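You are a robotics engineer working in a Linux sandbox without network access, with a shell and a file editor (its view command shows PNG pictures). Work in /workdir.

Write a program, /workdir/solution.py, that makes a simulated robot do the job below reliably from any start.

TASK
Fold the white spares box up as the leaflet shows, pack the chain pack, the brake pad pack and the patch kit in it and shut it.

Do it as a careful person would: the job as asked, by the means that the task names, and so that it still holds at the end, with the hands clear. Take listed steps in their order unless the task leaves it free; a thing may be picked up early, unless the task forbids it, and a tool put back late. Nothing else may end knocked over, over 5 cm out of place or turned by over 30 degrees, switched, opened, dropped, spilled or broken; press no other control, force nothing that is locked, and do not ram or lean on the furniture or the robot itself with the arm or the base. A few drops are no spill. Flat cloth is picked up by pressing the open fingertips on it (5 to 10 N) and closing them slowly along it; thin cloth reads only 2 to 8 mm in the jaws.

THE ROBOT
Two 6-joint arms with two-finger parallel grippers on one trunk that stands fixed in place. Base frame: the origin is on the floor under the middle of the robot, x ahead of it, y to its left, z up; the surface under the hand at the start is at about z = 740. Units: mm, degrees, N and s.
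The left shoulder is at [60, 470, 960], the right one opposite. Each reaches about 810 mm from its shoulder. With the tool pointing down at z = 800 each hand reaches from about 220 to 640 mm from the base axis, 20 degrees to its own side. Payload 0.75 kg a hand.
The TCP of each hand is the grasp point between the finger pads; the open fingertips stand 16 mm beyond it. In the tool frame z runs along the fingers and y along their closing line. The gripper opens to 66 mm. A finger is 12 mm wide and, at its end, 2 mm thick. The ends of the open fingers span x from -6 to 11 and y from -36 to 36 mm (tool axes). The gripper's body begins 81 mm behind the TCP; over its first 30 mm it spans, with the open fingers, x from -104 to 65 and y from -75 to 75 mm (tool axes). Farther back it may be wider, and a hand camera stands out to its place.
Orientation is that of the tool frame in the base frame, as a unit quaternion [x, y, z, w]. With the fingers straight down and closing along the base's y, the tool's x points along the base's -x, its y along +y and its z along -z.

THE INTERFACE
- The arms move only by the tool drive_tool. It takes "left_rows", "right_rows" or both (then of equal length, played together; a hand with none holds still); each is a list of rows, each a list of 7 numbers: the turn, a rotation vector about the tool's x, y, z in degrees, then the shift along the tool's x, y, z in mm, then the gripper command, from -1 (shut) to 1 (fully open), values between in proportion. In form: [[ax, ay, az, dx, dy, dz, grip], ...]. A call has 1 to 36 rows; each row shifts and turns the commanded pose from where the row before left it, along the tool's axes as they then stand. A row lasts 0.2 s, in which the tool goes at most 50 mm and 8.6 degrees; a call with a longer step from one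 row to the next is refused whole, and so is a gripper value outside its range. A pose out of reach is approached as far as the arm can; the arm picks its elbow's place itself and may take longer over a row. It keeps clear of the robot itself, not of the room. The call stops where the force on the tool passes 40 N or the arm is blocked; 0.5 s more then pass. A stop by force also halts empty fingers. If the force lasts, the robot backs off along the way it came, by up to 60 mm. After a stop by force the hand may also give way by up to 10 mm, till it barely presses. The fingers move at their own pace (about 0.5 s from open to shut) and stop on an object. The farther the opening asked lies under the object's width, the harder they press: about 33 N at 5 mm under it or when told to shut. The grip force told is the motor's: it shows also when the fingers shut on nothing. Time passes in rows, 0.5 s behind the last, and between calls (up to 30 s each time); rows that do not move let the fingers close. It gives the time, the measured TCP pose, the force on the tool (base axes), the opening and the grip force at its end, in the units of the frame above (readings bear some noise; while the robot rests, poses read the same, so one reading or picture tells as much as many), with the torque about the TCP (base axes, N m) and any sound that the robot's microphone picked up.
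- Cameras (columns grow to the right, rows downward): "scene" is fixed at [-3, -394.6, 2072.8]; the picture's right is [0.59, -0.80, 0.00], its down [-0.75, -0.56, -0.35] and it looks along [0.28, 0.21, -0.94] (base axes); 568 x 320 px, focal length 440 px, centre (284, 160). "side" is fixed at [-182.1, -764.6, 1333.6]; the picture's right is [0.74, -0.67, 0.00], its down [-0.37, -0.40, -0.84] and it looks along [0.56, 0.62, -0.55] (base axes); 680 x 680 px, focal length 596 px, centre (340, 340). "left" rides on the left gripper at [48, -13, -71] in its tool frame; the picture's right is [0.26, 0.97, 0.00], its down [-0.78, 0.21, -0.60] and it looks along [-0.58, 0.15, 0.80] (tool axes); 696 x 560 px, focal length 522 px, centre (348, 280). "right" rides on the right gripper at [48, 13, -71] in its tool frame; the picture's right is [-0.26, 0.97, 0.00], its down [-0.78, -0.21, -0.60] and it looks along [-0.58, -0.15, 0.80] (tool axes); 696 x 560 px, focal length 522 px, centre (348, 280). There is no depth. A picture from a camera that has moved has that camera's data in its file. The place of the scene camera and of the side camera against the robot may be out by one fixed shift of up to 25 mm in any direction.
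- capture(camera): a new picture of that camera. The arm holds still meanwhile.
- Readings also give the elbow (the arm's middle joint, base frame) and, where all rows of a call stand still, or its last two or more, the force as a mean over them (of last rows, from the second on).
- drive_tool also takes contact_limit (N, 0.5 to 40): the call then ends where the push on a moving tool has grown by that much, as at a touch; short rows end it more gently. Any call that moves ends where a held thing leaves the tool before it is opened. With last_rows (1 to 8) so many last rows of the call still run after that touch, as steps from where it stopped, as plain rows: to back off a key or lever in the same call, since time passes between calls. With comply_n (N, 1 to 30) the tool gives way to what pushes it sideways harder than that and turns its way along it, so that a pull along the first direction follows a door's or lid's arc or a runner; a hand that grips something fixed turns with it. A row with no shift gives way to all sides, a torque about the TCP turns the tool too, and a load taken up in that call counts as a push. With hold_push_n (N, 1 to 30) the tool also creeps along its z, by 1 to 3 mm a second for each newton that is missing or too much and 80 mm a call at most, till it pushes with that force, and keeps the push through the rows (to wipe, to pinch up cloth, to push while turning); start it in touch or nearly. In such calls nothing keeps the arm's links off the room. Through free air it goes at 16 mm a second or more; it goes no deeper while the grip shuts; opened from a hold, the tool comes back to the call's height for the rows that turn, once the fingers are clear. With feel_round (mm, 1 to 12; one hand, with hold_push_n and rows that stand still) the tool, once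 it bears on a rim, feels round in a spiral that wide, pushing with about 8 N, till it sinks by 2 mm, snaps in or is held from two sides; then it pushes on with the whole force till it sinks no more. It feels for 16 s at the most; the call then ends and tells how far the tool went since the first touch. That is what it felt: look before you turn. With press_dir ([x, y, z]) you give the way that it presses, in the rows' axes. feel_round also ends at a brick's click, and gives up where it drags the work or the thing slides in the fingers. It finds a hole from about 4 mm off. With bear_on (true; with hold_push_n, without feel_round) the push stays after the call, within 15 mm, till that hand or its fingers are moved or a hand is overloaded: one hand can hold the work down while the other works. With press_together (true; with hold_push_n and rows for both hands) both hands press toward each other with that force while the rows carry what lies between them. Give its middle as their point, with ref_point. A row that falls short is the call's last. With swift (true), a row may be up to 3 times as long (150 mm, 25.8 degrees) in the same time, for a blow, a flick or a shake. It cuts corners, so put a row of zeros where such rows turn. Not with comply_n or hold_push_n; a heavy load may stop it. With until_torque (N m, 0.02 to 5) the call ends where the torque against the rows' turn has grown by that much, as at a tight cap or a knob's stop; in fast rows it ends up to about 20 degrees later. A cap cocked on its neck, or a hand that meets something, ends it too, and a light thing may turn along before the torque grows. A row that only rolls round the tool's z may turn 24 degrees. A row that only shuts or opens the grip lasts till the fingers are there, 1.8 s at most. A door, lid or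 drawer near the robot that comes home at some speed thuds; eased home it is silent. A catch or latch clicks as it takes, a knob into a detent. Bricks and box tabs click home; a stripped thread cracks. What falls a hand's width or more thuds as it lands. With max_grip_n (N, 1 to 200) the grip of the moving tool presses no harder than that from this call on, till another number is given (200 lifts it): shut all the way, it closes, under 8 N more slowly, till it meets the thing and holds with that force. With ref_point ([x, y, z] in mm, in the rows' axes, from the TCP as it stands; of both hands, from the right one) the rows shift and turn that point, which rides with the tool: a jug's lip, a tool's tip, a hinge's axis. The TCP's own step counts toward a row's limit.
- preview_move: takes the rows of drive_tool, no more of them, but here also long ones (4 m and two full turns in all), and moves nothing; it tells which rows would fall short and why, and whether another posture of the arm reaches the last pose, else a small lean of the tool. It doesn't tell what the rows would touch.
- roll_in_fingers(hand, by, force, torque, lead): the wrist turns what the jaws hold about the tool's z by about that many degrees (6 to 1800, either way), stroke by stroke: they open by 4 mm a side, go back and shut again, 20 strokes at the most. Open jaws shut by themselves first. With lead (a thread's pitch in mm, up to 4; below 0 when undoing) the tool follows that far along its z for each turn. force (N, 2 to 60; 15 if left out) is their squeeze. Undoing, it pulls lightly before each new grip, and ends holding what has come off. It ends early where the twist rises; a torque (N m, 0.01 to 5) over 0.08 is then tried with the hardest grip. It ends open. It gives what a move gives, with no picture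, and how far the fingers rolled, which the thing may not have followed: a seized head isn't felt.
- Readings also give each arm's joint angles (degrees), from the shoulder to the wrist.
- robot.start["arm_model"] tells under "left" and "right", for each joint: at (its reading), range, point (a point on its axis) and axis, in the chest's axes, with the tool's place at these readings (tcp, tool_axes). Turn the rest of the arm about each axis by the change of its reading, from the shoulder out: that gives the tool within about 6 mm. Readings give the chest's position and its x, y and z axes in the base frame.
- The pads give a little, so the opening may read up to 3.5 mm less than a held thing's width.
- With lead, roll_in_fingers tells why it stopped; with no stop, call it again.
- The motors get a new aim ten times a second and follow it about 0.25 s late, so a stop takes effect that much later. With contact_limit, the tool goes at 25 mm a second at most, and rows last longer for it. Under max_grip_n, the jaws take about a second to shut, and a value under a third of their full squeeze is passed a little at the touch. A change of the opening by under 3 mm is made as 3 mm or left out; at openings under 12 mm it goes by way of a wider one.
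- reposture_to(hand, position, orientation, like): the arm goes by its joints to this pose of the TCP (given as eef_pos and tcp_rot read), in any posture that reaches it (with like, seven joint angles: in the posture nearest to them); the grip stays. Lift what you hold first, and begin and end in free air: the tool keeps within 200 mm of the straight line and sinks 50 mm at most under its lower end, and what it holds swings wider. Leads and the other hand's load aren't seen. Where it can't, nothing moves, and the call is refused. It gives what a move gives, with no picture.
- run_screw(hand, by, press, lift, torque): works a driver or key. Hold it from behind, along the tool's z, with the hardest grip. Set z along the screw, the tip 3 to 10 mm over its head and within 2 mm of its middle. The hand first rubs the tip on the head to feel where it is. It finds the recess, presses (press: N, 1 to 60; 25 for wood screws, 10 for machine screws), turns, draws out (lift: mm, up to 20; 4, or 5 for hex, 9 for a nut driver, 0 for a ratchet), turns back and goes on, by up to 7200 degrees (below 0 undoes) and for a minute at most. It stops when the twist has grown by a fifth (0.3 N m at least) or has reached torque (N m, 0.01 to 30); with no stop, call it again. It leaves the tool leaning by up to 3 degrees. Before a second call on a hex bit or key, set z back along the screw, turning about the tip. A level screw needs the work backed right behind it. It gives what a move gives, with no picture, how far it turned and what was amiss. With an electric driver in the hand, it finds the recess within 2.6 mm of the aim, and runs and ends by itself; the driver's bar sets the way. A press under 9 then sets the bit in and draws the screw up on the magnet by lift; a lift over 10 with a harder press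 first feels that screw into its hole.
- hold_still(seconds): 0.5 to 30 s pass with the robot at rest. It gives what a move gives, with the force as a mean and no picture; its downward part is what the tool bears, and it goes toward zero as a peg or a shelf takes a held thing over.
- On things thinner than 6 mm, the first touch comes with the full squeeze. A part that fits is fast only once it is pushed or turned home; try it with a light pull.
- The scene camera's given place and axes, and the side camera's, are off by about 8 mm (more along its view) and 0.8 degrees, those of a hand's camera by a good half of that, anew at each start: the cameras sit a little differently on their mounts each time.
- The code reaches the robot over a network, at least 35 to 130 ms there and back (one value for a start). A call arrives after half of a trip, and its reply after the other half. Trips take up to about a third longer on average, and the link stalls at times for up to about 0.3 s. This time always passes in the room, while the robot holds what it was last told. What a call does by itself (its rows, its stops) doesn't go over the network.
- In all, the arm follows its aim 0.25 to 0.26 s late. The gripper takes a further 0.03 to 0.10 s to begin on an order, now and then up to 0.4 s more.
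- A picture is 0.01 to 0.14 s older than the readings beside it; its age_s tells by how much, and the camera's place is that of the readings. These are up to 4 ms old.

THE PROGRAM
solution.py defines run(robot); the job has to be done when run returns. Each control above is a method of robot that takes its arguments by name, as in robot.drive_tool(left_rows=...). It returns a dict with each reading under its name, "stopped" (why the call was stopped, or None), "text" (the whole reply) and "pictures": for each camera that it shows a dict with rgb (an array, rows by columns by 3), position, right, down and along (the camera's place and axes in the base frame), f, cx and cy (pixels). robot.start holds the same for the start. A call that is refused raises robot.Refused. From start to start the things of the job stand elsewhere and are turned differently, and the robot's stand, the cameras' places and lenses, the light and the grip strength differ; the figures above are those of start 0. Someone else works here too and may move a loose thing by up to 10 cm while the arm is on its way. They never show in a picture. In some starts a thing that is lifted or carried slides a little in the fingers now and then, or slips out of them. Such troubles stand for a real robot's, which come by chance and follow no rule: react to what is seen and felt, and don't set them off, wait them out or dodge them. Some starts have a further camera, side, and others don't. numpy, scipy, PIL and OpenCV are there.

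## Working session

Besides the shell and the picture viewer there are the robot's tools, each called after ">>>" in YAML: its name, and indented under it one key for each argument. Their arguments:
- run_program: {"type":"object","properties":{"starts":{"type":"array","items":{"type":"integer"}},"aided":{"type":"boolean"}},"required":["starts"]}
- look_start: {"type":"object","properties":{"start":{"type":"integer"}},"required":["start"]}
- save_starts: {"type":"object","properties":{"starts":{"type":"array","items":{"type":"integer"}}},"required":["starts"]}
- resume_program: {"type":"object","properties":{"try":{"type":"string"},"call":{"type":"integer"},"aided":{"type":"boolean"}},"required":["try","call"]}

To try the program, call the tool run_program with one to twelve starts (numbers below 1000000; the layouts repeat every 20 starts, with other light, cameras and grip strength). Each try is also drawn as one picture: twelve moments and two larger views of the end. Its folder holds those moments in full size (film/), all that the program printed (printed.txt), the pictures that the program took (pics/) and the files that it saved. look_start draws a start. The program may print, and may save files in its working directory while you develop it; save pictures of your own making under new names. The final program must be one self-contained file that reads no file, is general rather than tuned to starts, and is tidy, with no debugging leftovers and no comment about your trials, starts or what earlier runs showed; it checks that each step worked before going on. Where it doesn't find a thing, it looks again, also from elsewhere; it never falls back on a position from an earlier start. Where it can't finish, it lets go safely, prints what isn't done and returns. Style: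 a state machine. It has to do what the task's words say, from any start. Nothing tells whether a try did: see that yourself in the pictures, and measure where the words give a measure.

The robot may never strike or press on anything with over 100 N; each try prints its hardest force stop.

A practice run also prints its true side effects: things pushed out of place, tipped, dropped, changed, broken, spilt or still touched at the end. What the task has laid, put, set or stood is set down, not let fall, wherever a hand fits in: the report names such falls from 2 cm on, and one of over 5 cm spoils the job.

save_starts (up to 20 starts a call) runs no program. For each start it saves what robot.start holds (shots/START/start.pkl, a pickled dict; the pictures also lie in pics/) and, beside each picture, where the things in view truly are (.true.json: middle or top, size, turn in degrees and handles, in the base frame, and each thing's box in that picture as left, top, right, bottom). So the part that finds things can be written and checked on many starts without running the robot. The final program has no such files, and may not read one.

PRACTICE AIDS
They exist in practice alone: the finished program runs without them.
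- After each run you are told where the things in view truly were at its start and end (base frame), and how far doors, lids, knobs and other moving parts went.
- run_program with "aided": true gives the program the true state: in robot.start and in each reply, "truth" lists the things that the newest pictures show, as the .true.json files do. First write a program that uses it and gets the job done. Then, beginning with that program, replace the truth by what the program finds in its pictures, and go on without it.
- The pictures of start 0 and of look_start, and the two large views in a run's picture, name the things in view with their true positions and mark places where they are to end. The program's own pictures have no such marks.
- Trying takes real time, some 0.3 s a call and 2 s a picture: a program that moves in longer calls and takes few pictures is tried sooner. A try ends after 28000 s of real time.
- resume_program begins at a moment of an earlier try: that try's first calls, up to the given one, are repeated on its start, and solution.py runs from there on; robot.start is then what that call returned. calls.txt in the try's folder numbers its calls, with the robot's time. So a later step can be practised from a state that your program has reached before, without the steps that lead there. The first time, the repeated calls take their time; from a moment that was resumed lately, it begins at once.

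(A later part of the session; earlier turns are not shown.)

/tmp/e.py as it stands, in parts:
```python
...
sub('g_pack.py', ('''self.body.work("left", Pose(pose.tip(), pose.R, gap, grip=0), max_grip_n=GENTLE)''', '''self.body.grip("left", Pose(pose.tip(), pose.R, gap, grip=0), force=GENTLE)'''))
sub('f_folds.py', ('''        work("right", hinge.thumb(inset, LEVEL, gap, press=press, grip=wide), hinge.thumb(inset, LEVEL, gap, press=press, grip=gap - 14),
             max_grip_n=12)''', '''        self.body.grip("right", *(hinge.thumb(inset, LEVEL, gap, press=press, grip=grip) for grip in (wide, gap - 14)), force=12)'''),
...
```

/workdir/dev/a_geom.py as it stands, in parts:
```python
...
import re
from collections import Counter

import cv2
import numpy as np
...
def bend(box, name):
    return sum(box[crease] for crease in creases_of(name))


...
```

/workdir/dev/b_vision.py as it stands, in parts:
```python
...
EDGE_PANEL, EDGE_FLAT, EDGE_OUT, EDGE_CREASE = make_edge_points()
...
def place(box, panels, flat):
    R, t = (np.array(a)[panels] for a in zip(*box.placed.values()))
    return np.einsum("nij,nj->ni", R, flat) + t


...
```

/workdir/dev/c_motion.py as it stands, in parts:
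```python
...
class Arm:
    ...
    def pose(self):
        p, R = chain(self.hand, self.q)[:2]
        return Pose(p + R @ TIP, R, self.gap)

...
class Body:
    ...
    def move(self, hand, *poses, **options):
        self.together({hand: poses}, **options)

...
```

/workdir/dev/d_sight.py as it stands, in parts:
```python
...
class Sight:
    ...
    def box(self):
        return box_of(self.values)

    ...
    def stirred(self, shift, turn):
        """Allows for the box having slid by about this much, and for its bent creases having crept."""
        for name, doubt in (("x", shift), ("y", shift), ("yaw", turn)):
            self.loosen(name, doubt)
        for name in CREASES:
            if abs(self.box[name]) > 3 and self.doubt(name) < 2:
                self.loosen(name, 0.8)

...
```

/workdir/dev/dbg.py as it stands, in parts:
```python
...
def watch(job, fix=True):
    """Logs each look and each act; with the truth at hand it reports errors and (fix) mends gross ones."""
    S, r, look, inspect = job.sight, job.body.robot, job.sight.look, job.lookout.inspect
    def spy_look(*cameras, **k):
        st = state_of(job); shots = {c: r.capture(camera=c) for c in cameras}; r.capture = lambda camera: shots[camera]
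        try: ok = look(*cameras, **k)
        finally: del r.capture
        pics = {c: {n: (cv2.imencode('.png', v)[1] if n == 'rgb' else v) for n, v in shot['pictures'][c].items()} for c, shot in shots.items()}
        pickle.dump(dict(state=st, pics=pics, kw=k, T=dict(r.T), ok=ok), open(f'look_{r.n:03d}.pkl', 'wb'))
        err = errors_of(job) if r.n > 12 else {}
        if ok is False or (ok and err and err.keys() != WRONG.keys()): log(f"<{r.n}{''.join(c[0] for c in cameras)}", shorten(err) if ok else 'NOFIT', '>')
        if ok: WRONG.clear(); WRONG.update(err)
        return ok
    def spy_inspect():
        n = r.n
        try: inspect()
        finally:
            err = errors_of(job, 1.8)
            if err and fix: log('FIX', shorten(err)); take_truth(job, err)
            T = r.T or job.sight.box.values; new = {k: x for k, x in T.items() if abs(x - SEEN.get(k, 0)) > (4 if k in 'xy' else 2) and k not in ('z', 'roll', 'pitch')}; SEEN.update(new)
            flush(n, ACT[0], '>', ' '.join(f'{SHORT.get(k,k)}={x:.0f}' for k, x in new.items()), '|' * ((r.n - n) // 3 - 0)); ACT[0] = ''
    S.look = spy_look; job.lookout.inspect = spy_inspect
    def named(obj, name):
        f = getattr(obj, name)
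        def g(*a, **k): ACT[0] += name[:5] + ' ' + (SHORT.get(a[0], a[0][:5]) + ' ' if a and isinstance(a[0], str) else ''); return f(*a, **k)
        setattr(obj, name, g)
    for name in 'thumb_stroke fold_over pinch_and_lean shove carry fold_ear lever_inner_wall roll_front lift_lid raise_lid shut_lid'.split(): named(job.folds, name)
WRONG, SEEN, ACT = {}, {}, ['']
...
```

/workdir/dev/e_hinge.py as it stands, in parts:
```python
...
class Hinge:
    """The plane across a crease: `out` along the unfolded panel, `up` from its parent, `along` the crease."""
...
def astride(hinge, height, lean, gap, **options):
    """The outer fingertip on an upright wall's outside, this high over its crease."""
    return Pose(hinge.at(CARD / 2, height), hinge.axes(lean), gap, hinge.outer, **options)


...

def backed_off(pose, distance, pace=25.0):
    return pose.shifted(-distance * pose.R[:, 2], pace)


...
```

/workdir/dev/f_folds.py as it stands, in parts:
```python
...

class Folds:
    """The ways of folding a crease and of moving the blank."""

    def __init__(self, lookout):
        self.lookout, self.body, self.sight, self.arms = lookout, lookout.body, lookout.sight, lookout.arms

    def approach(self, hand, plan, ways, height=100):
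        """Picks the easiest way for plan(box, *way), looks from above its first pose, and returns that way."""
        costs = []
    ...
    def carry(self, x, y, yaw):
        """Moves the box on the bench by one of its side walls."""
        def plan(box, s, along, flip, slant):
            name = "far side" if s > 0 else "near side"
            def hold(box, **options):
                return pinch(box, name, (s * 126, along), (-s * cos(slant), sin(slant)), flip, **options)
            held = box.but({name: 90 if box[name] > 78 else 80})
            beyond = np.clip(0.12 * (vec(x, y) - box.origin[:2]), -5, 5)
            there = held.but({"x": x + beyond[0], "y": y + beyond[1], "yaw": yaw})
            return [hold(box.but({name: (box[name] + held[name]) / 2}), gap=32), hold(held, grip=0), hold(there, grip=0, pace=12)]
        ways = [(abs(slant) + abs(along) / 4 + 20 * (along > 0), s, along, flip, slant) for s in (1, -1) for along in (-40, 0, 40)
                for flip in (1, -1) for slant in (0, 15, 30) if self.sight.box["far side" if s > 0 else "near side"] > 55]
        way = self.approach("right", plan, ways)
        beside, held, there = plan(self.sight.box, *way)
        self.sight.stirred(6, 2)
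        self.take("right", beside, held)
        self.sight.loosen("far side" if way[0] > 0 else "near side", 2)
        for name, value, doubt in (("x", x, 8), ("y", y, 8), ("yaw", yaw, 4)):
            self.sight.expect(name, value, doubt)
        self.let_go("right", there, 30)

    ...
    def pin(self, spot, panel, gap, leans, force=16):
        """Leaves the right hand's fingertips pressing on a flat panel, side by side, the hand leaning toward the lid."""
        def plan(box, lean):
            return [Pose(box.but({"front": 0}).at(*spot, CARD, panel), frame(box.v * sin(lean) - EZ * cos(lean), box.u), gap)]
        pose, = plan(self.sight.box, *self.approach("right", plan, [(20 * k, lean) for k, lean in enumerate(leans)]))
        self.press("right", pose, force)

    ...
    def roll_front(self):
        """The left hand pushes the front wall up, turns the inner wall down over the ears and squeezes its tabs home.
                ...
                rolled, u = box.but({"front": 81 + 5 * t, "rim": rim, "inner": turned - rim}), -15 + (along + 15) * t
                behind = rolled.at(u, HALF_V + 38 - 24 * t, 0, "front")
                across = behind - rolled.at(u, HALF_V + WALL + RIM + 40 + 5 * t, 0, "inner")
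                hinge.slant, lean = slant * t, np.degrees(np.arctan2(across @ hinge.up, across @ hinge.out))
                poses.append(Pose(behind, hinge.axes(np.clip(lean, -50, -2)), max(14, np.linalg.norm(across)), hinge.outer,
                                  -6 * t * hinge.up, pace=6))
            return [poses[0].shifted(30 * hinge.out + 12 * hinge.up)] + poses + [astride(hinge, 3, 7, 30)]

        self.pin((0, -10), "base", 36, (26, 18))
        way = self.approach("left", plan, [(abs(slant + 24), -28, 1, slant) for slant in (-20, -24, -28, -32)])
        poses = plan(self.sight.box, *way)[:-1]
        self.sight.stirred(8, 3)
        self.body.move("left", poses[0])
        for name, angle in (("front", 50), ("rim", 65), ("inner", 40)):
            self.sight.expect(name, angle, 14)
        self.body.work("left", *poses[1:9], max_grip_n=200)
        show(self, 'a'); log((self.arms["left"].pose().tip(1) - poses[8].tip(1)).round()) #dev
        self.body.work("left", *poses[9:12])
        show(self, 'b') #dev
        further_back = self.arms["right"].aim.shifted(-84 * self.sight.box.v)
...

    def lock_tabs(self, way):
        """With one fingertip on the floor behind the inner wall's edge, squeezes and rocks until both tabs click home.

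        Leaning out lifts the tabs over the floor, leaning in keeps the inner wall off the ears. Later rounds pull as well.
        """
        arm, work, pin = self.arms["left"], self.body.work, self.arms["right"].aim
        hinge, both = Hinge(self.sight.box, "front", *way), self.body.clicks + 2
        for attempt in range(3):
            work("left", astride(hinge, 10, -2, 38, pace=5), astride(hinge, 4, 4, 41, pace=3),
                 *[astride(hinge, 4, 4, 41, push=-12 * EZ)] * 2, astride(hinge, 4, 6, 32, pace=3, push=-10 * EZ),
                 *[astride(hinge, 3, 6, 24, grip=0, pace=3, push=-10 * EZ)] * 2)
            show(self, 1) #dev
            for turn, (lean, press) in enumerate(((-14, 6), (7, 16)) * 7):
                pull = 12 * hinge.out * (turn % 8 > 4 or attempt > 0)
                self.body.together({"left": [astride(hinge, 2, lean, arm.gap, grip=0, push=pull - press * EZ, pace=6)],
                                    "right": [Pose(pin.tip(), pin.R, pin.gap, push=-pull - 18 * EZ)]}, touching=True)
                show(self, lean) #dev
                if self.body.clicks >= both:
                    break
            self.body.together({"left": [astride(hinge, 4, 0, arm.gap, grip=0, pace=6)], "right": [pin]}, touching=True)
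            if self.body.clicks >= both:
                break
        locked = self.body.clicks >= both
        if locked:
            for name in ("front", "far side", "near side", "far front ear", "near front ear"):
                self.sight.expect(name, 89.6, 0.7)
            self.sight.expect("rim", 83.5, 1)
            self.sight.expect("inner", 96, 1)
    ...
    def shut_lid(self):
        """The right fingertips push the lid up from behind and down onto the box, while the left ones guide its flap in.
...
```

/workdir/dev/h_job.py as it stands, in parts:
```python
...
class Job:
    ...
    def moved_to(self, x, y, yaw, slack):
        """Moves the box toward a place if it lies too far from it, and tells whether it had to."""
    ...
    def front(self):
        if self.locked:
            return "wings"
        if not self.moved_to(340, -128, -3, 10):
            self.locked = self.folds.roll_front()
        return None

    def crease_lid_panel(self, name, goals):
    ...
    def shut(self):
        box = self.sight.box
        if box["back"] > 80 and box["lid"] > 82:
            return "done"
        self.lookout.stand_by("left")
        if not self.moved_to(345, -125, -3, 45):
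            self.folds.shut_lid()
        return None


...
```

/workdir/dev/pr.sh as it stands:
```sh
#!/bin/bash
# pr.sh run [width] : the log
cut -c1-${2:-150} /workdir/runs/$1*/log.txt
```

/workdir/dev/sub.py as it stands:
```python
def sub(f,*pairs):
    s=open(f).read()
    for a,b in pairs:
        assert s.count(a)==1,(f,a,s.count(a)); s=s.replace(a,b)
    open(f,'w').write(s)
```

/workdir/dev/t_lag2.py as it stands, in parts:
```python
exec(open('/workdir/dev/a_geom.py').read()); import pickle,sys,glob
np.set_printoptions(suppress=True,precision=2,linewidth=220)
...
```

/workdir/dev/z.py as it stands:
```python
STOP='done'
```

```bash
cd /workdir/dev; cat >> /tmp/e.py <<'E'
sub('e_hinge.py', ('''def backed_off(pose''', '''def in_the_way(box, pose):
    """How many points of the box's edges lie within the gripper's body."""
    points = (place(box, EDGE_PANEL, EDGE_FLAT) - pose.tcp) @ pose.R
    return ((points > (-110, -80, -230)) & (points < (70, 80, -55))).all(1).sum()


def backed_off(pose'''))
sub('f_folds.py', ('''        ways = [(abs(slant) + abs(along) / 4 + 20 * (along > 0), s, along, flip, slant) for s in (1, -1) for along in (-40, 0, 40)
                for flip in (1, -1) for slant in (0, 15, 30) if self.sight.box["far side" if s > 0 else "near side"] > 55]
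        way = self.approach("right", plan, ways)
''', '''        now, ways = self.sight.box, []
        for s, along, flip, slant in product((1, -1), (-40, 0, 40), (1, -1), (0, 15, 30)):
            if now["far side" if s > 0 else "near side"] > 55:
                crowding = in_the_way(now, plan(now, s, along, flip, slant)[0])
                ways.append((abs(slant) + abs(along) / 4 + 20 * (along > 0) + 10 * crowding, s, along, flip, slant))
        way = self.approach("right", plan, ways)
'''),
('''        self.pin((0, -10), "base", 36, (26, 18))
        way = self.approach("left", plan, [(abs(slant + 24), -28, 1, slant) for slant in (-20, -24, -28, -32)])
        poses''', '''        self.pin((0, -10), "base", 36, (26, 18))
        self.clicks_due = self.body.clicks + 2
        way = self.approach("left", plan, LOCKING_WAYS)
        poses'''),
('''    def lock_tabs(self, way):''', '''    def press_tabs_again(self):
        """For a front wall that stays rolled although a tab is not home."""
        def plan(box, *way):
            return [astride(Hinge(box, "front", *way), height, -2, 38) for height in (75, 10)]
        self.pin((0, -94), "back", 20, (26, 18), 14)
        way = self.approach("left", plan, LOCKING_WAYS, 40)
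        self.body.move("left", plan(self.sight.box, *way)[0])
        self.sight.stirred(5, 2)
        return self.lock_tabs(way)

    def lock_tabs(self, way):'''),
('''hinge, both = Hinge(self.sight.box, "front", *way), self.body.clicks + 2''', '''hinge = Hinge(self.sight.box, "front", *way)'''),
('''                if self.body.clicks >= both:
                    break
            self.body.together''', '''                if self.body.clicks >= self.clicks_due:
                    break
            self.body.together'''),
('''            if self.body.clicks >= both:
                break
        locked = self.body.clicks >= both''', '''            if self.body.clicks >= self.clicks_due:
                break
        locked = self.body.clicks >= self.clicks_due'''),
('''lookout.body, lookout.sight, lookout.arms

    def approach''', '''lookout.body, lookout.sight, lookout.arms
        self.clicks_due = 2

    def approach'''),
('''class Folds:''', '''LOCKING_WAYS = [(abs(slant + 24), -28, 1, slant) for slant in (-20, -24, -28, -32)]


class Folds:'''))
sub('h_job.py', ('''        if not self.moved_to(340, -128, -3, 10):
            self.locked = self.folds.roll_front()
''', '''        if not self.moved_to(340, -128, -3, 10):
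            rolled = self.sight.box["front"] > 80 and bend(self.sight.box, "inner") > 150
            self.locked = self.folds.press_tabs_again() if rolled else self.folds.roll_front()
'''),
('''        if not self.moved_to(345, -125, -3, 45):
            self.folds.shut_lid()''', '''        if box["lid"] > 35 or not self.moved_to(345, -125, -3, 45):
            self.folds.shut_lid()'''))
sub('a_geom.py', ('from collections import Counter\n', 'from collections import Counter\nfrom itertools import product\n'))
sub('dbg.py', ("roll_front lift_lid", "roll_front press_tabs_again lift_lid"))
E
PYTHONPATH=. python3 /tmp/e.py; head -12 a_geom.py; ./build.sh z.py
```

```text
"""Folds a roll-end mailer box from its flat blank, packs three spares in it and shuts it."""
import copy
import re
from collections import Counter
from itertools import product

import cv2
import numpy as np
from scipy.ndimage import map_coordinates
from scipy.spatial.transform import Rotation
```

>>> run_program:
  starts: [27,11,12,13,14,15,16,17]
  aided: true

```text
start 27: the program ran to its end; ended at 1360 s after 556 calls; force stops 0; side effects: none; picture: runs/089_start27/film.png
truly, at the start (base frame, mm): white spares box middle [358.0, -241.0, 741.0], turned -179.0 degrees; chain pack middle [481.0, 70.0, 759.0], turned -110.0 degrees; white spares box inside top [358.0, -243.0, 743.0], turned -179.0 degrees; brake pad pack middle [400.0, 103.0, 758.0], turned -114.0 degrees; patch kit middle [321.0, 134.0, 758.0], turned -117.0 degrees; spares board middle [400.0, 103.0, 744.0], turned -112.0 degrees; white spares box inner wall middle [355.0, -74.0, 741.0], turned to -0.0 degrees (shut 90.0, open 0.0); white spares box wall top middle [356.0, -103.0, 741.0],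 turned to -0.0 degrees (shut 90.0, open 0.0); white spares box front wall middle [356.0, -133.0, 741.0], turned to -0.0 degrees (shut 90.0, open 0.0); white spares box right front ear middle [233.0, -136.0, 741.0], turned to -0.0 degrees (shut 90.0, open 0.0); white spares box left front ear middle [479.0, -132.0, 741.0], turned to -0.0 degrees (shut 90.0, open 0.0); white spares box right side middle [235.0, -243.0, 741.0], turned to 0.0 degrees (shut 90.0, open 0.0); white spares box back wall middle [360.0, -350.0, 741.0], turned to -0.0 degrees (shut 90.0, open 0.0); white spares box left side middle [481.0, -239.0, 741.0], turned to 0.0 degrees (shut 90.0, open 0.0); white spares box right back ear middle [237.0, -351.0, 741.0], turned to 0.0 degrees (shut 90.0, open 0.0); white spares box left back ear middle [483.0, -347.0, 741.0], turned to 0.0 degrees (shut 90.0, open 0.0)
truly, at the end (base frame, mm): white spares box middle [344.0, -124.0, 741.0], turned 177.0 degrees; chain pack middle [400.0, -125.0, 753.0], turned -94.0 degrees; white spares box inside top [344.0, -126.0, 743.0], turned 177.0 degrees; brake pad pack middle [294.0, -114.0, 752.0], turned -91.0 degrees; patch kit middle [346.0, -114.0, 752.0], turned -92.0 degrees; white spares box back wall middle [340.0, -207.0, 768.0], turned to 87.8 degrees (shut 90.0, open 0.0); white spares box right back ear middle [273.0, -199.0, 768.0], turned to 90.1 degrees (shut 90.0, open 0.0); white spares box left back ear middle [407.0, -206.0, 768.0], turned to 89.6 degrees (shut 90.0, open 0.0); white spares box lid middle [343.0, -131.0, 793.0], turned to 93.3 degrees (shut 90.0, open 0.0); spares board middle [400.0, 103.0, 744.0], turned -112.0 degrees; white spares box right lid wing middle [255.0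, -124.0, 773.0], turned to 98.4 degrees (shut 90.0, open 0.0); white spares box right side middle [247.0, -120.0, 768.0], turned to 89.6 degrees (shut 90.0, open 0.0); white spares box wall top middle [348.0, -46.0, 795.0], turned to 85.6 degrees (shut 90.0, open 0.0); white spares box left lid wing middle [434.0, -133.0, 773.0], turned to 93.5 degrees (shut 90.0, open 0.0); white spares box left side middle [440.0, -129.0, 768.0], turned to 90.7 degrees (shut 90.0, open 0.0); white spares box right front ear middle [280.0, -43.0, 768.0], turned to 89.6 degrees (shut 90.0, open 0.0)
truly, parts that move: white spares box inner wall turns from 90 (shut) to 0 (open) degrees: -0 at the start, -0 to 105.4 on the way, 93.6 at the end; white spares box wall top turns from 90 (shut) to 0 (open) degrees: -0 at the start, -0.1 to 145 on the way, 85.6 at the end; white spares box front wall turns from 90 (shut) to 0 (open) degrees: -0 at the start, -2.7 to 90.5 on the way, 89.5 at the end; white spares box right front ear turns from 90 (shut) to 0 (open) degrees: -0 at the start, -21.7 to 151 on the way, 89.6 at the end; white spares box left front ear turns from 90 (shut) to 0 (open) degrees: -0 at the start, -70.3 to 149.3 on the way, 89.6 at the end; white spares box right side turns from 90 (shut) to 0 (open) degrees: 0 at the start, 0 to 145.6 on the way, 89.6 at the end; white spares box back wall turns from 90 (shut) to 0 (open) degrees: -0 at the start, -1.4 to 90.5 on the way, 87.8 at the end; white spares box left side turns from 90 (shut) to 0 (open) degrees: 0 at the start, 0 to 160.2 on the way, 90.7 at the end
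The box is folded, packed and shut.

start 11: the program ran to its end; ended at 1405 s after 582 calls; force stops 0; side effects: none; picture: runs/089_start11/film.png
truly, at the start (base frame, mm): white spares box middle [398.0, -257.0, 741.0], turned -180.0 degrees; chain pack middle [472.0, 95.0, 759.0], turned -88.0 degrees; white spares box inside top [398.0, -259.0, 743.0], turned -180.0 degrees; brake pad pack middle [384.0, 95.0, 758.0], turned -92.0 degrees; patch kit middle [299.0, 95.0, 758.0], turned -95.0 degrees; white spares box front wall middle [398.0, -149.0, 741.0], turned to -0.0 degrees (shut 90.0, open 0.0); white spares box left side middle [521.0, -257.0, 741.0], turned to 0.0 degrees (shut 90.0, open 0.0); white spares box wall top middle [397.0, -119.0, 741.0], turned to -0.0 degrees (shut 90.0, open 0.0); white spares box back wall middle [399.0, -366.0, 741.0], turned to -0.0 degrees (shut 90.0, open 0.0); white spares box right side middle [275.0, -258.0, 741.0], turned to 0.0 degrees (shut 90.0, open 0.0); white spares box left front ear middle [521.0, -149.0, 741.0], turned to -0.0 degrees (shut 90.0, open 0.0); white spares box inner wall middle [397.0, -90.0, 741.0], turned to -0.0 degrees (shut 90.0, open 0.0); white spares box right front ear middle [275.0, -151.0, 741.0], turned to -0.0 degrees (shut 90.0, open 0.0); box leaflet middle [656.0, -284.0, 873.0], turned -91.0 degrees; white spares box left back ear middle [522.0, -364.0, 741.0], turned to 0.0 degrees (shut 90.0, open 0.0); spares board middle [384.0, 95.0, 744.0], turned -90.0 degrees
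truly, at the end (base frame, mm): white spares box middle [341.0, -109.0, 741.0], turned 176.0 degrees; chain pack middle [392.0, -115.0, 753.0], turned -96.0 degrees; white spares box inside top [341.0, -111.0, 743.0], turned 176.0 degrees; patch kit middle [337.0, -101.0, 752.0], turned -93.0 degrees; white spares box back wall middle [335.0, -191.0, 768.0], turned to 87.8 degrees (shut 90.0, open 0.0); white spares box right back ear middle [268.0, -182.0, 768.0], turned to 89.5 degrees (shut 90.0, open 0.0); white spares box left back ear middle [402.0, -192.0, 768.0], turned to 89.5 degrees (shut 90.0, open 0.0); white spares box lid middle [340.0, -116.0, 791.0], turned to 94.7 degrees (shut 90.0, open 0.0); spares board middle [384.0, 95.0, 744.0], turned -90.0 degrees; white spares box wall top middle [346.0, -31.0, 795.0], turned to 86.3 degrees (shut 90.0, open 0.0); white spares box right lid wing middle [250.0, -107.0, 771.0], turned to 92.8 degrees (shut 90.0, open 0.0); white spares box right side middle [244.0, -102.0, 768.0], turned to 89.7 degrees (shut 90.0, open 0.0); white spares box right front ear middle [279.0, -26.0, 768.0], turned to 89.6 degrees (shut 90.0, open 0.0); white spares box left lid wing middle [430.0, -120.0, 771.0], turned to 95.6 degrees (shut 90.0, open 0.0); white spares box front wall middle [347.0, -27.0, 768.0], turned to 89.5 degrees (shut 90.0, open 0.0); white spares box left side middle [437.0, -116.0, 768.0], turned to 90.5 degrees (shut 90.0, open 0.0)
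truly, parts that move: white spares box front wall turns from 90 (shut) to 0 (open) degrees: -0 at the start, -1.7 to 90.5 on the way, 89.5 at the end; white spares box left side turns from 90 (shut) to 0 (open) degrees: 0 at the start, 0 to 148.9 on the way, 90.5 at the end; white spares box wall top turns from 90 (shut) to 0 (open) degrees: -0 at the start, -0.1 to 138.9 on the way, 86.3 at the end; white spares box back wall turns from 90 (shut) to 0 (open) degrees: -0 at the start, -0.9 to 90.6 on the way, 87.8 at the end; white spares box right side turns from 90 (shut) to 0 (open) degrees: 0 at the start, 0 to 146.3 on the way, 89.7 at the end; white spares box left front ear turns from 90 (shut) to 0 (open) degrees: -0 at the start, -30.6 to 150.2 on the way, 89.6 at the end; white spares box inner wall turns from 90 (shut) to 0 (open) degrees: -0 at the start, -0 to 109.3 on the way, 92.9 at the end; white spares box right front ear turns from 90 (shut) to 0 (open) degrees: -0 at the start, -23.6 to 150.4 on the way, 89.6 at the end
The box is folded, packed and shut.

start 12: the program ran to its end; ended at 1683 s after 761 calls; force stops 0; side effects: none; picture: runs/089_start12/film.png
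truly, at the start (base frame, mm): white spares box middle [422.0, -221.0, 741.0], turned 177.0 degrees; chain pack middle [494.0, 67.0, 759.0], turned -102.0 degrees; white spares box inside top [422.0, -222.0, 743.0], turned 177.0 degrees; brake pad pack middle [408.0, 87.0, 758.0], turned -105.0 degrees; patch kit middle [326.0, 106.0, 758.0], turned -109.0 degrees; white spares box back wall middle [416.0, -329.0, 741.0], turned to -0.0 degrees (shut 90.0, open 0.0); white spares box right side middle [299.0, -214.0, 741.0], turned to 0.0 degrees (shut 90.0, open 0.0); white spares box right back ear middle [293.0, -321.0, 741.0], turned to 0.0 degrees (shut 90.0, open 0.0); white spares box front wall middle [428.0, -113.0, 741.0], turned to -0.0 degrees (shut 90.0, open 0.0); white spares box left side middle [545.0, -227.0, 741.0], turned to 0.0 degrees (shut 90.0, open 0.0); white spares box left back ear middle [539.0, -335.0, 741.0], turned to 0.0 degrees (shut 90.0, open 0.0); white spares box lid middle [410.0, -432.0, 741.0], turned to 0.0 degrees (shut 90.0, open 0.0); white spares box right front ear middle [305.0, -106.0, 741.0], turned to -0.0 degrees (shut 90.0, open 0.0); white spares box wall top middle [429.0, -83.0, 741.0], turned to -0.0 degrees (shut 90.0, open 0.0); white spares box right lid wing middle [298.0, -429.0, 741.0], turned to 0.0 degrees (shut 90.0, open 0.0); white spares box left front ear middle [551.0, -120.0, 741.0], turned to -0.0 degrees (shut 90.0, open 0.0)
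truly, at the end (base frame, mm): white spares box middle [343.0, -123.0, 741.0], turned 178.0 degrees; chain pack middle [394.0, -126.0, 753.0], turned -92.0 degrees; white spares box inside top [343.0, -124.0, 743.0], turned 178.0 degrees; brake pad pack middle [283.0, -117.0, 752.0], turned -91.0 degrees; patch kit middle [338.0, -114.0, 752.0], turned -92.0 degrees; white spares box back wall middle [341.0, -205.0, 768.0], turned to 87.7 degrees (shut 90.0, open 0.0); white spares box right back ear middle [273.0, -199.0, 768.0], turned to 89.5 degrees (shut 90.0, open 0.0); white spares box left back ear middle [408.0, -203.0, 768.0], turned to 89.5 degrees (shut 90.0, open 0.0); white spares box lid middle [343.0, -130.0, 794.0], turned to 92.9 degrees (shut 90.0, open 0.0); spares board middle [408.0, 87.0, 744.0], turned -103.0 degrees; white spares box right lid wing middle [253.0, -124.0, 773.0], turned to 95.2 degrees (shut 90.0, open 0.0); white spares box right side middle [246.0, -119.0, 768.0], turned to 89.5 degrees (shut 90.0, open 0.0); white spares box wall top middle [346.0, -44.0, 795.0], turned to 83.3 degrees (shut 90.0, open 0.0); white spares box left lid wing middle [433.0, -129.0, 773.0], turned to 95.3 degrees (shut 90.0, open 0.0); white spares box left side middle [440.0, -126.0, 768.0], turned to 90.2 degrees (shut 90.0, open 0.0); white spares box right front ear middle [278.0, -42.0, 768.0], turned to 89.6 degrees (shut 90.0, open 0.0)
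truly, parts that move: white spares box back wall turns from 90 (shut) to 0 (open) degrees: -0 at the start, -6.5 to 90.5 on the way, 87.7 at the end; white spares box right side turns from 90 (shut) to 0 (open) degrees: 0 at the start, 0 to 148.9 on the way, 89.5 at the end; white spares box right back ear turns from 90 (shut) to 0 (open) degrees: 0 at the start, -31 to 157.9 on the way, 89.5 at the end; white spares box front wall turns from 90 (shut) to 0 (open) degrees: -0 at the start, -2.6 to 90.5 on the way, 89.5 at the end; white spares box left side turns from 90 (shut) to 0 (open) degrees: 0 at the start, 0 to 149.8 on the way, 90.2 at the end; white spares box left back ear turns from 90 (shut) to 0 (open) degrees: 0 at the start, -34.4 to 157.9 on the way, 89.5 at the end; white spares box lid turns from 90 (shut) to 0 (open) degrees: 0 at the start, -0.3 to 92.9 on the way, 92.9 at the end; white spares box right front ear turns from 90 (shut) to 0 (open) degrees: -0 at the start, -30.5 to 148.9 on the way, 89.6 at the end
The box is folded, packed and shut.

start 13: the program ran to its end; ended at 778 s after 328 calls; force stops 2, the hardest at 40 N; side effects: none; picture: runs/089_start13/film.png
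truly, at the start (base frame, mm): white spares box middle [375.0, -244.0, 741.0], turned -173.0 degrees; chain pack middle [452.0, 153.0, 759.0], turned -69.0 degrees; white spares box inside top [375.0, -246.0, 743.0], turned -173.0 degrees; brake pad pack middle [370.0, 123.0, 758.0], turned -72.0 degrees; patch kit middle [290.0, 95.0, 758.0], turned -76.0 degrees; white spares box back wall middle [387.0, -352.0, 741.0], turned to -0.0 degrees (shut 90.0, open 0.0); spares board middle [370.0, 123.0, 744.0], turned -70.0 degrees; white spares box left side middle [497.0, -230.0, 741.0], turned to 0.0 degrees (shut 90.0, open 0.0); white spares box right side middle [252.0, -258.0, 741.0], turned to 0.0 degrees (shut 90.0, open 0.0); white spares box left back ear middle [509.0, -337.0, 741.0], turned to 0.0 degrees (shut 90.0, open 0.0); white spares box right back ear middle [264.0, -365.0, 741.0], turned to 0.0 degrees (shut 90.0, open 0.0); white spares box front wall middle [362.0, -137.0, 741.0], turned to -0.0 degrees (shut 90.0, open 0.0); white spares box inner wall middle [356.0, -78.0, 741.0], turned to -0.0 degrees (shut 90.0, open 0.0); white spares box lid middle [398.0, -454.0, 741.0], turned to 0.0 degrees (shut 90.0, open 0.0); white spares box wall top middle [359.0, -107.0, 741.0], turned to -0.0 degrees (shut 90.0, open 0.0); white spares box left front ear middle [485.0, -123.0, 741.0], turned to -0.0 degrees (shut 90.0, open 0.0)
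truly, at the end (base frame, mm): white spares box middle [340.0, -124.0, 742.0], turned 177.0 degrees; chain pack middle [452.0, 153.0, 759.0], turned -69.0 degrees; white spares box inside top [339.0, -126.0, 743.0], turned 177.0 degrees; brake pad pack middle [370.0, 123.0, 758.0], turned -72.0 degrees; patch kit middle [290.0, 95.0, 758.0], turned -76.0 degrees; white spares box left back ear middle [403.0, -204.0, 768.0], turned to 93.9 degrees (shut 90.0, open 0.0); white spares box back wall middle [334.0, -232.0, 741.0], turned to -0.0 degrees (shut 90.0, open 0.0); white spares box right back ear middle [268.0, -197.0, 769.0], turned to 93.5 degrees (shut 90.0, open 0.0); white spares box lid middle [328.0, -335.0, 741.0], turned to 0.0 degrees (shut 90.0, open 0.0); white spares box left side middle [436.0, -129.0, 768.0], turned to 89.3 degrees (shut 90.0, open 0.0); white spares box left lid wing middle [440.0, -345.0, 742.0], turned to 0.5 degrees (shut 90.0, open 0.0); white spares box right side middle [243.0, -119.0, 768.0], turned to 89.0 degrees (shut 90.0, open 0.0); white spares box right lid wing middle [216.0, -332.0, 742.0], turned to 0.3 degrees (shut 90.0, open 0.0); white spares box wall top middle [344.0, -46.0, 795.0], turned to 85.4 degrees (shut 90.0, open 0.0); white spares box lid flap middle [323.0, -433.0, 742.0], turned to 0.1 degrees (shut 90.0, open 0.0); white spares box inner wall middle [344.0, -50.0, 769.0], turned to 93.8 degrees (shut 90.0, open 0.0)
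truly, parts that move: white spares box back wall turns from 90 (shut) to 0 (open) degrees: -0 at the start, -1 to 0.7 on the way, -0 at the end; white spares box left side turns from 90 (shut) to 0 (open) degrees: 0 at the start, 0 to 148.2 on the way, 89.3 at the end; white spares box right side turns from 90 (shut) to 0 (open) degrees: 0 at the start, 0 to 145.3 on the way, 89 at the end; white spares box left back ear turns from 90 (shut) to 0 (open) degrees: 0 at the start, -27.9 to 158.7 on the way, 93.9 at the end; white spares box right back ear turns from 90 (shut) to 0 (open) degrees: 0 at the start, -21.2 to 158.2 on the way, 93.5 at the end; white spares box front wall turns from 90 (shut) to 0 (open) degrees: -0 at the start, -2.8 to 90.4 on the way, 89.5 at the end; white spares box inner wall turns from 90 (shut) to 0 (open) degrees: -0 at the start, -0 to 106.4 on the way, 93.8 at the end; white spares box lid turns from 90 (shut) to 0 (open) degrees: 0 at the start, -0.1 to 0.1 on the way, 0 at the end

start 14: the program ran to its end; ended at 1403 s after 582 calls; force stops 0; side effects: none; picture: runs/089_start14/film.png
truly, at the start (base frame, mm): white spares box middle [401.0, -214.0, 741.0], turned 179.0 degrees; chain pack middle [487.0, 89.0, 759.0], turned -79.0 degrees; white spares box inside top [401.0, -216.0, 743.0], turned 179.0 degrees; brake pad pack middle [401.0, 74.0, 758.0], turned -82.0 degrees; patch kit middle [317.0, 59.0, 758.0], turned -86.0 degrees; white spares box right side middle [278.0, -211.0, 741.0], turned to 0.0 degrees (shut 90.0, open 0.0); white spares box back wall middle [398.0, -322.0, 741.0], turned to -0.0 degrees (shut 90.0, open 0.0); white spares box front wall middle [403.0, -106.0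, 741.0], turned to -0.0 degrees (shut 90.0, open 0.0); spares board middle [401.0, 74.0, 744.0], turned -80.0 degrees; white spares box right back ear middle [275.0, -319.0, 741.0], turned to 0.0 degrees (shut 90.0, open 0.0); white spares box right front ear middle [280.0, -104.0, 741.0], turned to -0.0 degrees (shut 90.0, open 0.0); white spares box wall top middle [404.0, -76.0, 741.0], turned to -0.0 degrees (shut 90.0, open 0.0); white spares box left side middle [524.0, -217.0, 741.0], turned to 0.0 degrees (shut 90.0, open 0.0); white spares box inner wall middle [405.0, -47.0, 741.0], turned to -0.0 degrees (shut 90.0, open 0.0); white spares box left back ear middle [521.0, -324.0, 741.0], turned to 0.0 degrees (shut 90.0, open 0.0); white spares box left front ear middle [526.0, -109.0, 741.0], turned to -0.0 degrees (shut 90.0, open 0.0)
truly, at the end (base frame, mm): white spares box middle [352.0, -112.0, 741.0], turned 178.0 degrees; chain pack middle [403.0, -116.0, 753.0], turned -95.0 degrees; white spares box inside top [352.0, -113.0, 743.0], turned 178.0 degrees; brake pad pack middle [296.0, -102.0, 752.0], turned -89.0 degrees; patch kit middle [349.0, -102.0, 752.0], turned -92.0 degrees; white spares box back wall middle [350.0, -194.0, 768.0], turned to 87.4 degrees (shut 90.0, open 0.0); white spares box right back ear middle [282.0, -188.0, 768.0], turned to 89.4 degrees (shut 90.0, open 0.0); white spares box left back ear middle [417.0, -192.0, 768.0], turned to 89.5 degrees (shut 90.0, open 0.0); white spares box lid middle [352.0, -119.0, 798.0], turned to 89.7 degrees (shut 90.0, open 0.0); spares board middle [401.0, 74.0, 744.0], turned -80.0 degrees; white spares box right lid wing middle [262.0, -112.0, 778.0], turned to 94.4 degrees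 (shut 90.0, open 0.0); white spares box right side middle [256.0, -109.0, 768.0], turned to 89.2 degrees (shut 90.0, open 0.0); white spares box wall top middle [355.0, -33.0, 795.0], turned to 82.4 degrees (shut 90.0, open 0.0); white spares box left lid wing middle [442.0, -117.0, 778.0], turned to 95.4 degrees (shut 90.0, open 0.0); white spares box left side middle [448.0, -115.0, 768.0], turned to 90.7 degrees (shut 90.0, open 0.0); white spares box right front ear middle [287.0, -31.0, 768.0], turned to 89.6 degrees (shut 90.0, open 0.0)
truly, parts that move: white spares box right side turns from 90 (shut) to 0 (open) degrees: 0 at the start, 0 to 144.6 on the way, 89.2 at the end; white spares box back wall turns from 90 (shut) to 0 (open) degrees: -0 at the start, -6.7 to 90.5 on the way, 87.4 at the end; white spares box front wall turns from 90 (shut) to 0 (open) degrees: -0 at the start, -1.3 to 90.5 on the way, 89.5 at the end; white spares box right back ear turns from 90 (shut) to 0 (open) degrees: 0 at the start, -19.2 to 158.4 on the way, 89.4 at the end; white spares box right front ear turns from 90 (shut) to 0 (open) degrees: -0 at the start, -18.9 to 150.1 on the way, 89.6 at the end; white spares box wall top turns from 90 (shut) to 0 (open) degrees: -0 at the start, -0.2 to 131.3 on the way, 82.4 at the end; white spares box left side turns from 90 (shut) to 0 (open) degrees: 0 at the start, 0 to 151.4 on the way, 90.7 at the end; white spares box inner wall turns from 90 (shut) to 0 (open) degrees: -0 at the start, -0 to 108.1 on the way, 96.7 at the end
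The box is folded, packed and shut.

start 15: the program ran to its end; ended at 1493 s after 638 calls; force stops 0; side effects: none; picture: runs/089_start15/film.png
truly, at the start (base frame, mm): white spares box middle [368.0, -256.0, 741.0], turned 165.0 degrees; chain pack middle [477.0, 79.0, 759.0], turned -111.0 degrees; white spares box inside top [368.0, -258.0, 743.0], turned 165.0 degrees; brake pad pack middle [396.0, 113.0, 758.0], turned -114.0 degrees; patch kit middle [317.0, 145.0, 758.0], turned -118.0 degrees; white spares box left back ear middle [459.0, -392.0, 741.0], turned to 0.0 degrees (shut 90.0, open 0.0); white spares box left side middle [487.0, -288.0, 741.0], turned to 0.0 degrees (shut 90.0, open 0.0); spares board middle [396.0, 113.0, 744.0], turned -112.0 degrees; box leaflet middle [681.0, -264.0, 873.0], turned -93.0 degrees; white spares box back wall middle [340.0, -361.0, 741.0], turned to -0.0 degrees (shut 90.0, open 0.0); white spares box left lid wing middle [422.0, -493.0, 741.0], turned to 0.0 degrees (shut 90.0, open 0.0); white spares box left front ear middle [515.0, -184.0, 741.0], turned to -0.0 degrees (shut 90.0, open 0.0); white spares box lid middle [314.0, -460.0, 741.0], turned to 0.0 degrees (shut 90.0, open 0.0); white spares box inner wall middle [412.0, -94.0, 741.0], turned to -0.0 degrees (shut 90.0, open 0.0); white spares box front wall middle [396.0, -152.0, 741.0], turned to -0.0 degrees (shut 90.0, open 0.0); white spares box right front ear middle [277.0, -121.0, 741.0], turned to -0.0 degrees (shut 90.0, open 0.0)
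truly, at the end (base frame, mm): white spares box middle [353.0, -126.0, 741.0], turned 178.0 degrees; chain pack middle [409.0, -131.0, 753.0], turned -92.0 degrees; brake pad pack middle [301.0, -118.0, 752.0], turned -91.0 degrees; patch kit middle [354.0, -118.0, 752.0], turned -91.0 degrees; white spares box back wall middle [350.0, -209.0, 768.0], turned to 87.8 degrees (shut 90.0, open 0.0); white spares box left back ear middle [417.0, -207.0, 768.0], turned to 89.5 degrees (shut 90.0, open 0.0); spares board middle [396.0, 113.0, 744.0], turned -112.0 degrees; white spares box lid middle [353.0, -133.0, 791.0], turned to 94.5 degrees (shut 90.0, open 0.0); white spares box right lid wing middle [263.0, -127.0, 771.0], turned to 96.8 degrees (shut 90.0, open 0.0); white spares box right side middle [256.0, -122.0, 768.0], turned to 89.7 degrees (shut 90.0, open 0.0); white spares box wall top middle [356.0, -48.0, 795.0], turned to 85.2 degrees (shut 90.0, open 0.0); white spares box left lid wing middle [444.0, -134.0, 771.0], turned to 93.0 degrees (shut 90.0, open 0.0); white spares box left side middle [449.0, -130.0, 768.0], turned to 90.1 degrees (shut 90.0, open 0.0); white spares box right front ear middle [289.0, -45.0, 768.0], turned to 89.6 degrees (shut 90.0, open 0.0); white spares box front wall middle [356.0, -44.0, 768.0], turned to 89.5 degrees (shut 90.0, open 0.0); white spares box inner wall middle [356.0, -51.0, 769.0], turned to 94.0 degrees (shut 90.0, open 0.0)
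truly, parts that move: white spares box left back ear turns from 90 (shut) to 0 (open) degrees: 0 at the start, -41.1 to 158 on the way, 89.5 at the end; white spares box left side turns from 90 (shut) to 0 (open) degrees: 0 at the start, 0 to 151.6 on the way, 90.1 at the end; white spares box back wall turns from 90 (shut) to 0 (open) degrees: -0 at the start, -1 to 90.5 on the way, 87.8 at the end; white spares box left lid wing turns from 90 (shut) to 0 (open) degrees: 0 at the start, 0 to 157 on the way, 93 at the end; white spares box left front ear turns from 90 (shut) to 0 (open) degrees: -0 at the start, -40.7 to 149.8 on the way, 89.6 at the end; white spares box lid turns from 90 (shut) to 0 (open) degrees: 0 at the start, -0.4 to 94.5 on the way, 94.5 at the end; white spares box inner wall turns from 90 (shut) to 0 (open) degrees: -0 at the start, -0.3 to 109 on the way, 94 at the end; white spares box front wall turns from 90 (shut) to 0 (open) degrees: -0 at the start, -2.9 to 90.5 on the way, 89.5 at the end
The box is folded, packed and shut.

start 16: the program ran to its end; ended at 1766 s after 773 calls; force stops 1, the hardest at 42 N; side effects: none; picture: runs/089_start16/film.png
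truly, at the start (base frame, mm): white spares box middle [375.0, -236.0, 741.0], turned -178.0 degrees; chain pack middle [466.0, 63.0, 759.0], turned -94.0 degrees; white spares box inside top [375.0, -237.0, 743.0], turned -178.0 degrees; brake pad pack middle [379.0, 71.0, 758.0], turned -97.0 degrees; patch kit middle [294.0, 79.0, 758.0], turned -101.0 degrees; white spares box left back ear middle [502.0, -338.0, 741.0], turned to 0.0 degrees (shut 90.0, open 0.0); white spares box back wall middle [379.0, -344.0, 741.0], turned to -0.0 degrees (shut 90.0, open 0.0); white spares box left side middle [498.0, -231.0, 741.0], turned to 0.0 degrees (shut 90.0, open 0.0); spares board middle [379.0, 71.0, 744.0], turned -95.0 degrees; white spares box left lid wing middle [496.0, -446.0, 741.0], turned to 0.0 degrees (shut 90.0, open 0.0); white spares box lid middle [383.0, -447.0, 741.0], turned to 0.0 degrees (shut 90.0, open 0.0); box leaflet middle [693.0, -220.0, 873.0], turned -89.0 degrees; white spares box right back ear middle [256.0, -348.0, 741.0], turned to 0.0 degrees (shut 90.0, open 0.0); white spares box left front ear middle [494.0, -123.0, 741.0], turned to -0.0 degrees (shut 90.0, open 0.0); white spares box front wall middle [371.0, -127.0, 741.0], turned to -0.0 degrees (shut 90.0, open 0.0); white spares box right side middle [252.0, -240.0, 741.0], turned to 0.0 degrees (shut 90.0, open 0.0)
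truly, at the end (base frame, mm): white spares box middle [338.0, -107.0, 741.0], turned 176.0 degrees; chain pack middle [393.0, -114.0, 753.0], turned -95.0 degrees; white spares box inside top [338.0, -108.0, 743.0], turned 176.0 degrees; brake pad pack middle [283.0, -97.0, 752.0], turned -92.0 degrees; patch kit middle [337.0, -103.0, 752.0], turned -94.0 degrees; white spares box back wall middle [333.0, -189.0, 768.0], turned to 87.7 degrees (shut 90.0, open 0.0); white spares box right back ear middle [266.0, -180.0, 768.0], turned to 89.5 degrees (shut 90.0, open 0.0); white spares box left back ear middle [400.0, -189.0, 768.0], turned to 89.9 degrees (shut 90.0, open 0.0); white spares box lid middle [338.0, -114.0, 793.0], turned to 93.3 degrees (shut 90.0, open 0.0); spares board middle [379.0, 71.0, 744.0], turned -95.0 degrees; white spares box wall top middle [344.0, -28.0, 795.0], turned to 88.2 degrees (shut 90.0, open 0.0); white spares box right lid wing middle [249.0, -105.0, 773.0], turned to 96.5 degrees (shut 90.0, open 0.0); white spares box right side middle [242.0, -100.0, 768.0], turned to 89.6 degrees (shut 90.0, open 0.0); white spares box right front ear middle [277.0, -24.0, 768.0], turned to 89.6 degrees (shut 90.0, open 0.0); white spares box left lid wing middle [429.0, -117.0, 773.0], turned to 92.9 degrees (shut 90.0, open 0.0); white spares box front wall middle [344.0, -25.0, 768.0], turned to 89.5 degrees (shut 90.0, open 0.0)
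truly, parts that move: white spares box left back ear turns from 90 (shut) to 0 (open) degrees: 0 at the start, -30.2 to 158.9 on the way, 89.9 at the end; white spares box back wall turns from 90 (shut) to 0 (open) degrees: -0 at the start, -1.1 to 90.6 on the way, 87.7 at the end; white spares box left side turns from 90 (shut) to 0 (open) degrees: 0 at the start, 0 to 148.7 on the way, 89.7 at the end; white spares box left lid wing turns from 90 (shut) to 0 (open) degrees: 0 at the start, 0 to 157.2 on the way, 92.9 at the end; white spares box lid turns from 90 (shut) to 0 (open) degrees: 0 at the start, -0.3 to 93.6 on the way, 93.3 at the end; white spares box right back ear turns from 90 (shut) to 0 (open) degrees: 0 at the start, -27.8 to 157.5 on the way, 89.5 at the end; white spares box left front ear turns from 90 (shut) to 0 (open) degrees: -0 at the start, -29.8 to 150.4 on the way, 89.6 at the end; white spares box front wall turns from 90 (shut) to 0 (open) degrees: -0 at the start, -2 to 90.5 on the way, 89.5 at the end
The box is folded, packed and shut.

start 17: the program ran to its end; ended at 1463 s after 607 calls; force stops 0; side effects: none; picture: runs/089_start17/film.png
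truly, at the start (base frame, mm): white spares box middle [432.0, -261.0, 741.0], turned 163.0 degrees; chain pack middle [490.0, 93.0, 759.0], turned -96.0 degrees; white spares box inside top [432.0, -262.0, 743.0], turned 163.0 degrees; brake pad pack middle [403.0, 105.0, 758.0], turned -100.0 degrees; patch kit middle [319.0, 117.0, 758.0], turned -103.0 degrees; spares board middle [403.0, 105.0, 744.0], turned -98.0 degrees; white spares box right front ear middle [347.0, -121.0, 741.0], turned to -0.0 degrees (shut 90.0, open 0.0); white spares box right side middle [315.0, -224.0, 741.0], turned to 0.0 degrees (shut 90.0, open 0.0); white spares box front wall middle [465.0, -157.0, 741.0], turned to -0.0 degrees (shut 90.0, open 0.0); white spares box wall top middle [474.0, -129.0, 741.0], turned to -0.0 degrees (shut 90.0, open 0.0); white spares box inner wall middle [482.0, -101.0, 741.0], turned to -0.0 degrees (shut 90.0, open 0.0); white spares box right back ear middle [283.0, -327.0, 741.0], turned to 0.0 degrees (shut 90.0, open 0.0); white spares box back wall middle [400.0, -364.0, 741.0], turned to -0.0 degrees (shut 90.0, open 0.0); white spares box left front ear middle [582.0, -195.0, 741.0], turned to -0.0 degrees (shut 90.0, open 0.0); white spares box left side middle [550.0, -297.0, 741.0], turned to 0.0 degrees (shut 90.0, open 0.0); white spares box left back ear middle [518.0, -400.0, 741.0], turned to 0.0 degrees (shut 90.0, open 0.0)
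truly, at the end (base frame, mm): white spares box middle [347.0, -122.0, 741.0], turned 177.0 degrees; chain pack middle [404.0, -126.0, 753.0], turned -93.0 degrees; white spares box inside top [346.0, -123.0, 743.0], turned 177.0 degrees; brake pad pack middle [295.0, -113.0, 752.0], turned -92.0 degrees; patch kit middle [349.0, -115.0, 752.0], turned -92.0 degrees; white spares box back wall middle [343.0, -204.0, 768.0], turned to 87.8 degrees (shut 90.0, open 0.0); white spares box right back ear middle [276.0, -196.0, 768.0], turned to 90.7 degrees (shut 90.0, open 0.0); white spares box left back ear middle [410.0, -203.0, 768.0], turned to 89.6 degrees (shut 90.0, open 0.0); white spares box lid middle [346.0, -129.0, 793.0], turned to 93.2 degrees (shut 90.0, open 0.0); spares board middle [403.0, 105.0, 744.0], turned -98.0 degrees; white spares box right lid wing middle [257.0, -121.0, 773.0], turned to 96.7 degrees (shut 90.0, open 0.0); white spares box right side middle [250.0, -117.0, 768.0], turned to 89.7 degrees (shut 90.0, open 0.0); white spares box wall top middle [350.0, -43.0, 795.0], turned to 85.9 degrees (shut 90.0, open 0.0); white spares box left lid wing middle [437.0, -130.0, 773.0], turned to 94.7 degrees (shut 90.0, open 0.0); white spares box right front ear middle [283.0, -40.0, 768.0], turned to 89.6 degrees (shut 90.0, open 0.0); white spares box left side middle [443.0, -126.0, 768.0], turned to 90.1 degrees (shut 90.0, open 0.0)
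truly, parts that move: white spares box right front ear turns from 90 (shut) to 0 (open) degrees: -0 at the start, -18.1 to 150.1 on the way, 89.6 at the end; white spares box right side turns from 90 (shut) to 0 (open) degrees: 0 at the start, 0 to 144.2 on the way, 89.7 at the end; white spares box front wall turns from 90 (shut) to 0 (open) degrees: -0 at the start, -2.1 to 90.5 on the way, 89.5 at the end; white spares box wall top turns from 90 (shut) to 0 (open) degrees: -0 at the start, -0.1 to 144.3 on the way, 85.9 at the end; white spares box inner wall turns from 90 (shut) to 0 (open) degrees: -0 at the start, -0 to 104 on the way, 93.3 at the end; white spares box right back ear turns from 90 (shut) to 0 (open) degrees: 0 at the start, -18.3 to 157.7 on the way, 90.7 at the end; white spares box back wall turns from 90 (shut) to 0 (open) degrees: -0 at the start, -7.7 to 90.6 on the way, 87.8 at the end; white spares box left front ear turns from 90 (shut) to 0 (open) degrees: -0 at the start, -36.8 to 150.6 on the way, 89.6 at the end
The box is folded, packed and shut.
```

```bash
cd /workdir/dev; ./pr.sh 089_start13 330 | tail -12; cat ../runs/089_start13/printed.txt | tail -5; for s in 27 11 12 14 15 16 17; do echo "-- $s"; grep -h '!!' ../runs/089_start$s/log.txt | sed -E 's/^([0-9]+ [a-z_]* *[A-Za-z]*).*!!/\1 !!/' | cut -c1-140; done
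```

```text
225 thumb inner  > inner=8 rim=5  s2F22 -0,22,26/g53/N9/A-1/F20
239 lever  > inner=10 rim=45 | -0,86,23
254 lever  > front=3 rim=82 | 1,138,20 <257lr inner+7 >
264 thumb front  > y=-252 yaw=3 front=21  <259r rim-11 inner+6 > s8F25 48,91,10/g51/N10/A0/F17 <266lr rim-15 >
273 thumb front  > y=-262 front=38  s8F26 78,82,10/g44/N8/A-5/F16
== front @275 t=669
281 carry  > x=338 y=-124 yaw=-4 |
== turned @297 t=714 a:72,83,10/89,87 g66N2i90 [ 3.  4. -2.] b:81,91,15/90,90 g46N0i51 e:89,98,60/90,90 g29N1i11
304 roll_  > NS=89 front=90 inner=95 | 1:89,92,70/90,89 g25N28i5 -14:90,72,106/89,89 g14N32i7  !! stopped in row 7 (left hand): FORCE 40 N (the readings are from after the  <307lr inner-62 >
== turned @320 t=763 a:90,84,95/89,89 g66N0i93 [-0. -1.  0.] b:90,84,95/89,89 g40N0i32 e:90,84,95/89,89 g29N0i5
325 roll_  > rim=85 |  !! stopped in row 14 (right hand): FORCE 40 N (the readings are from after th
x=340 y=-124 yaw=-3 FS=89 NS=89 FBE=94 NBE=94 front=90 inner=94 rim=85 FFE=90 NFE=90
-- 27
-- 11
-- 12
-- 14
-- 15
-- 16
582 thumb NW !! stopped in row 6 (right hand): FORCE 42 N (the readings are from after the
-- 17
561   !! the patch kit is not squarely between the fingers
```

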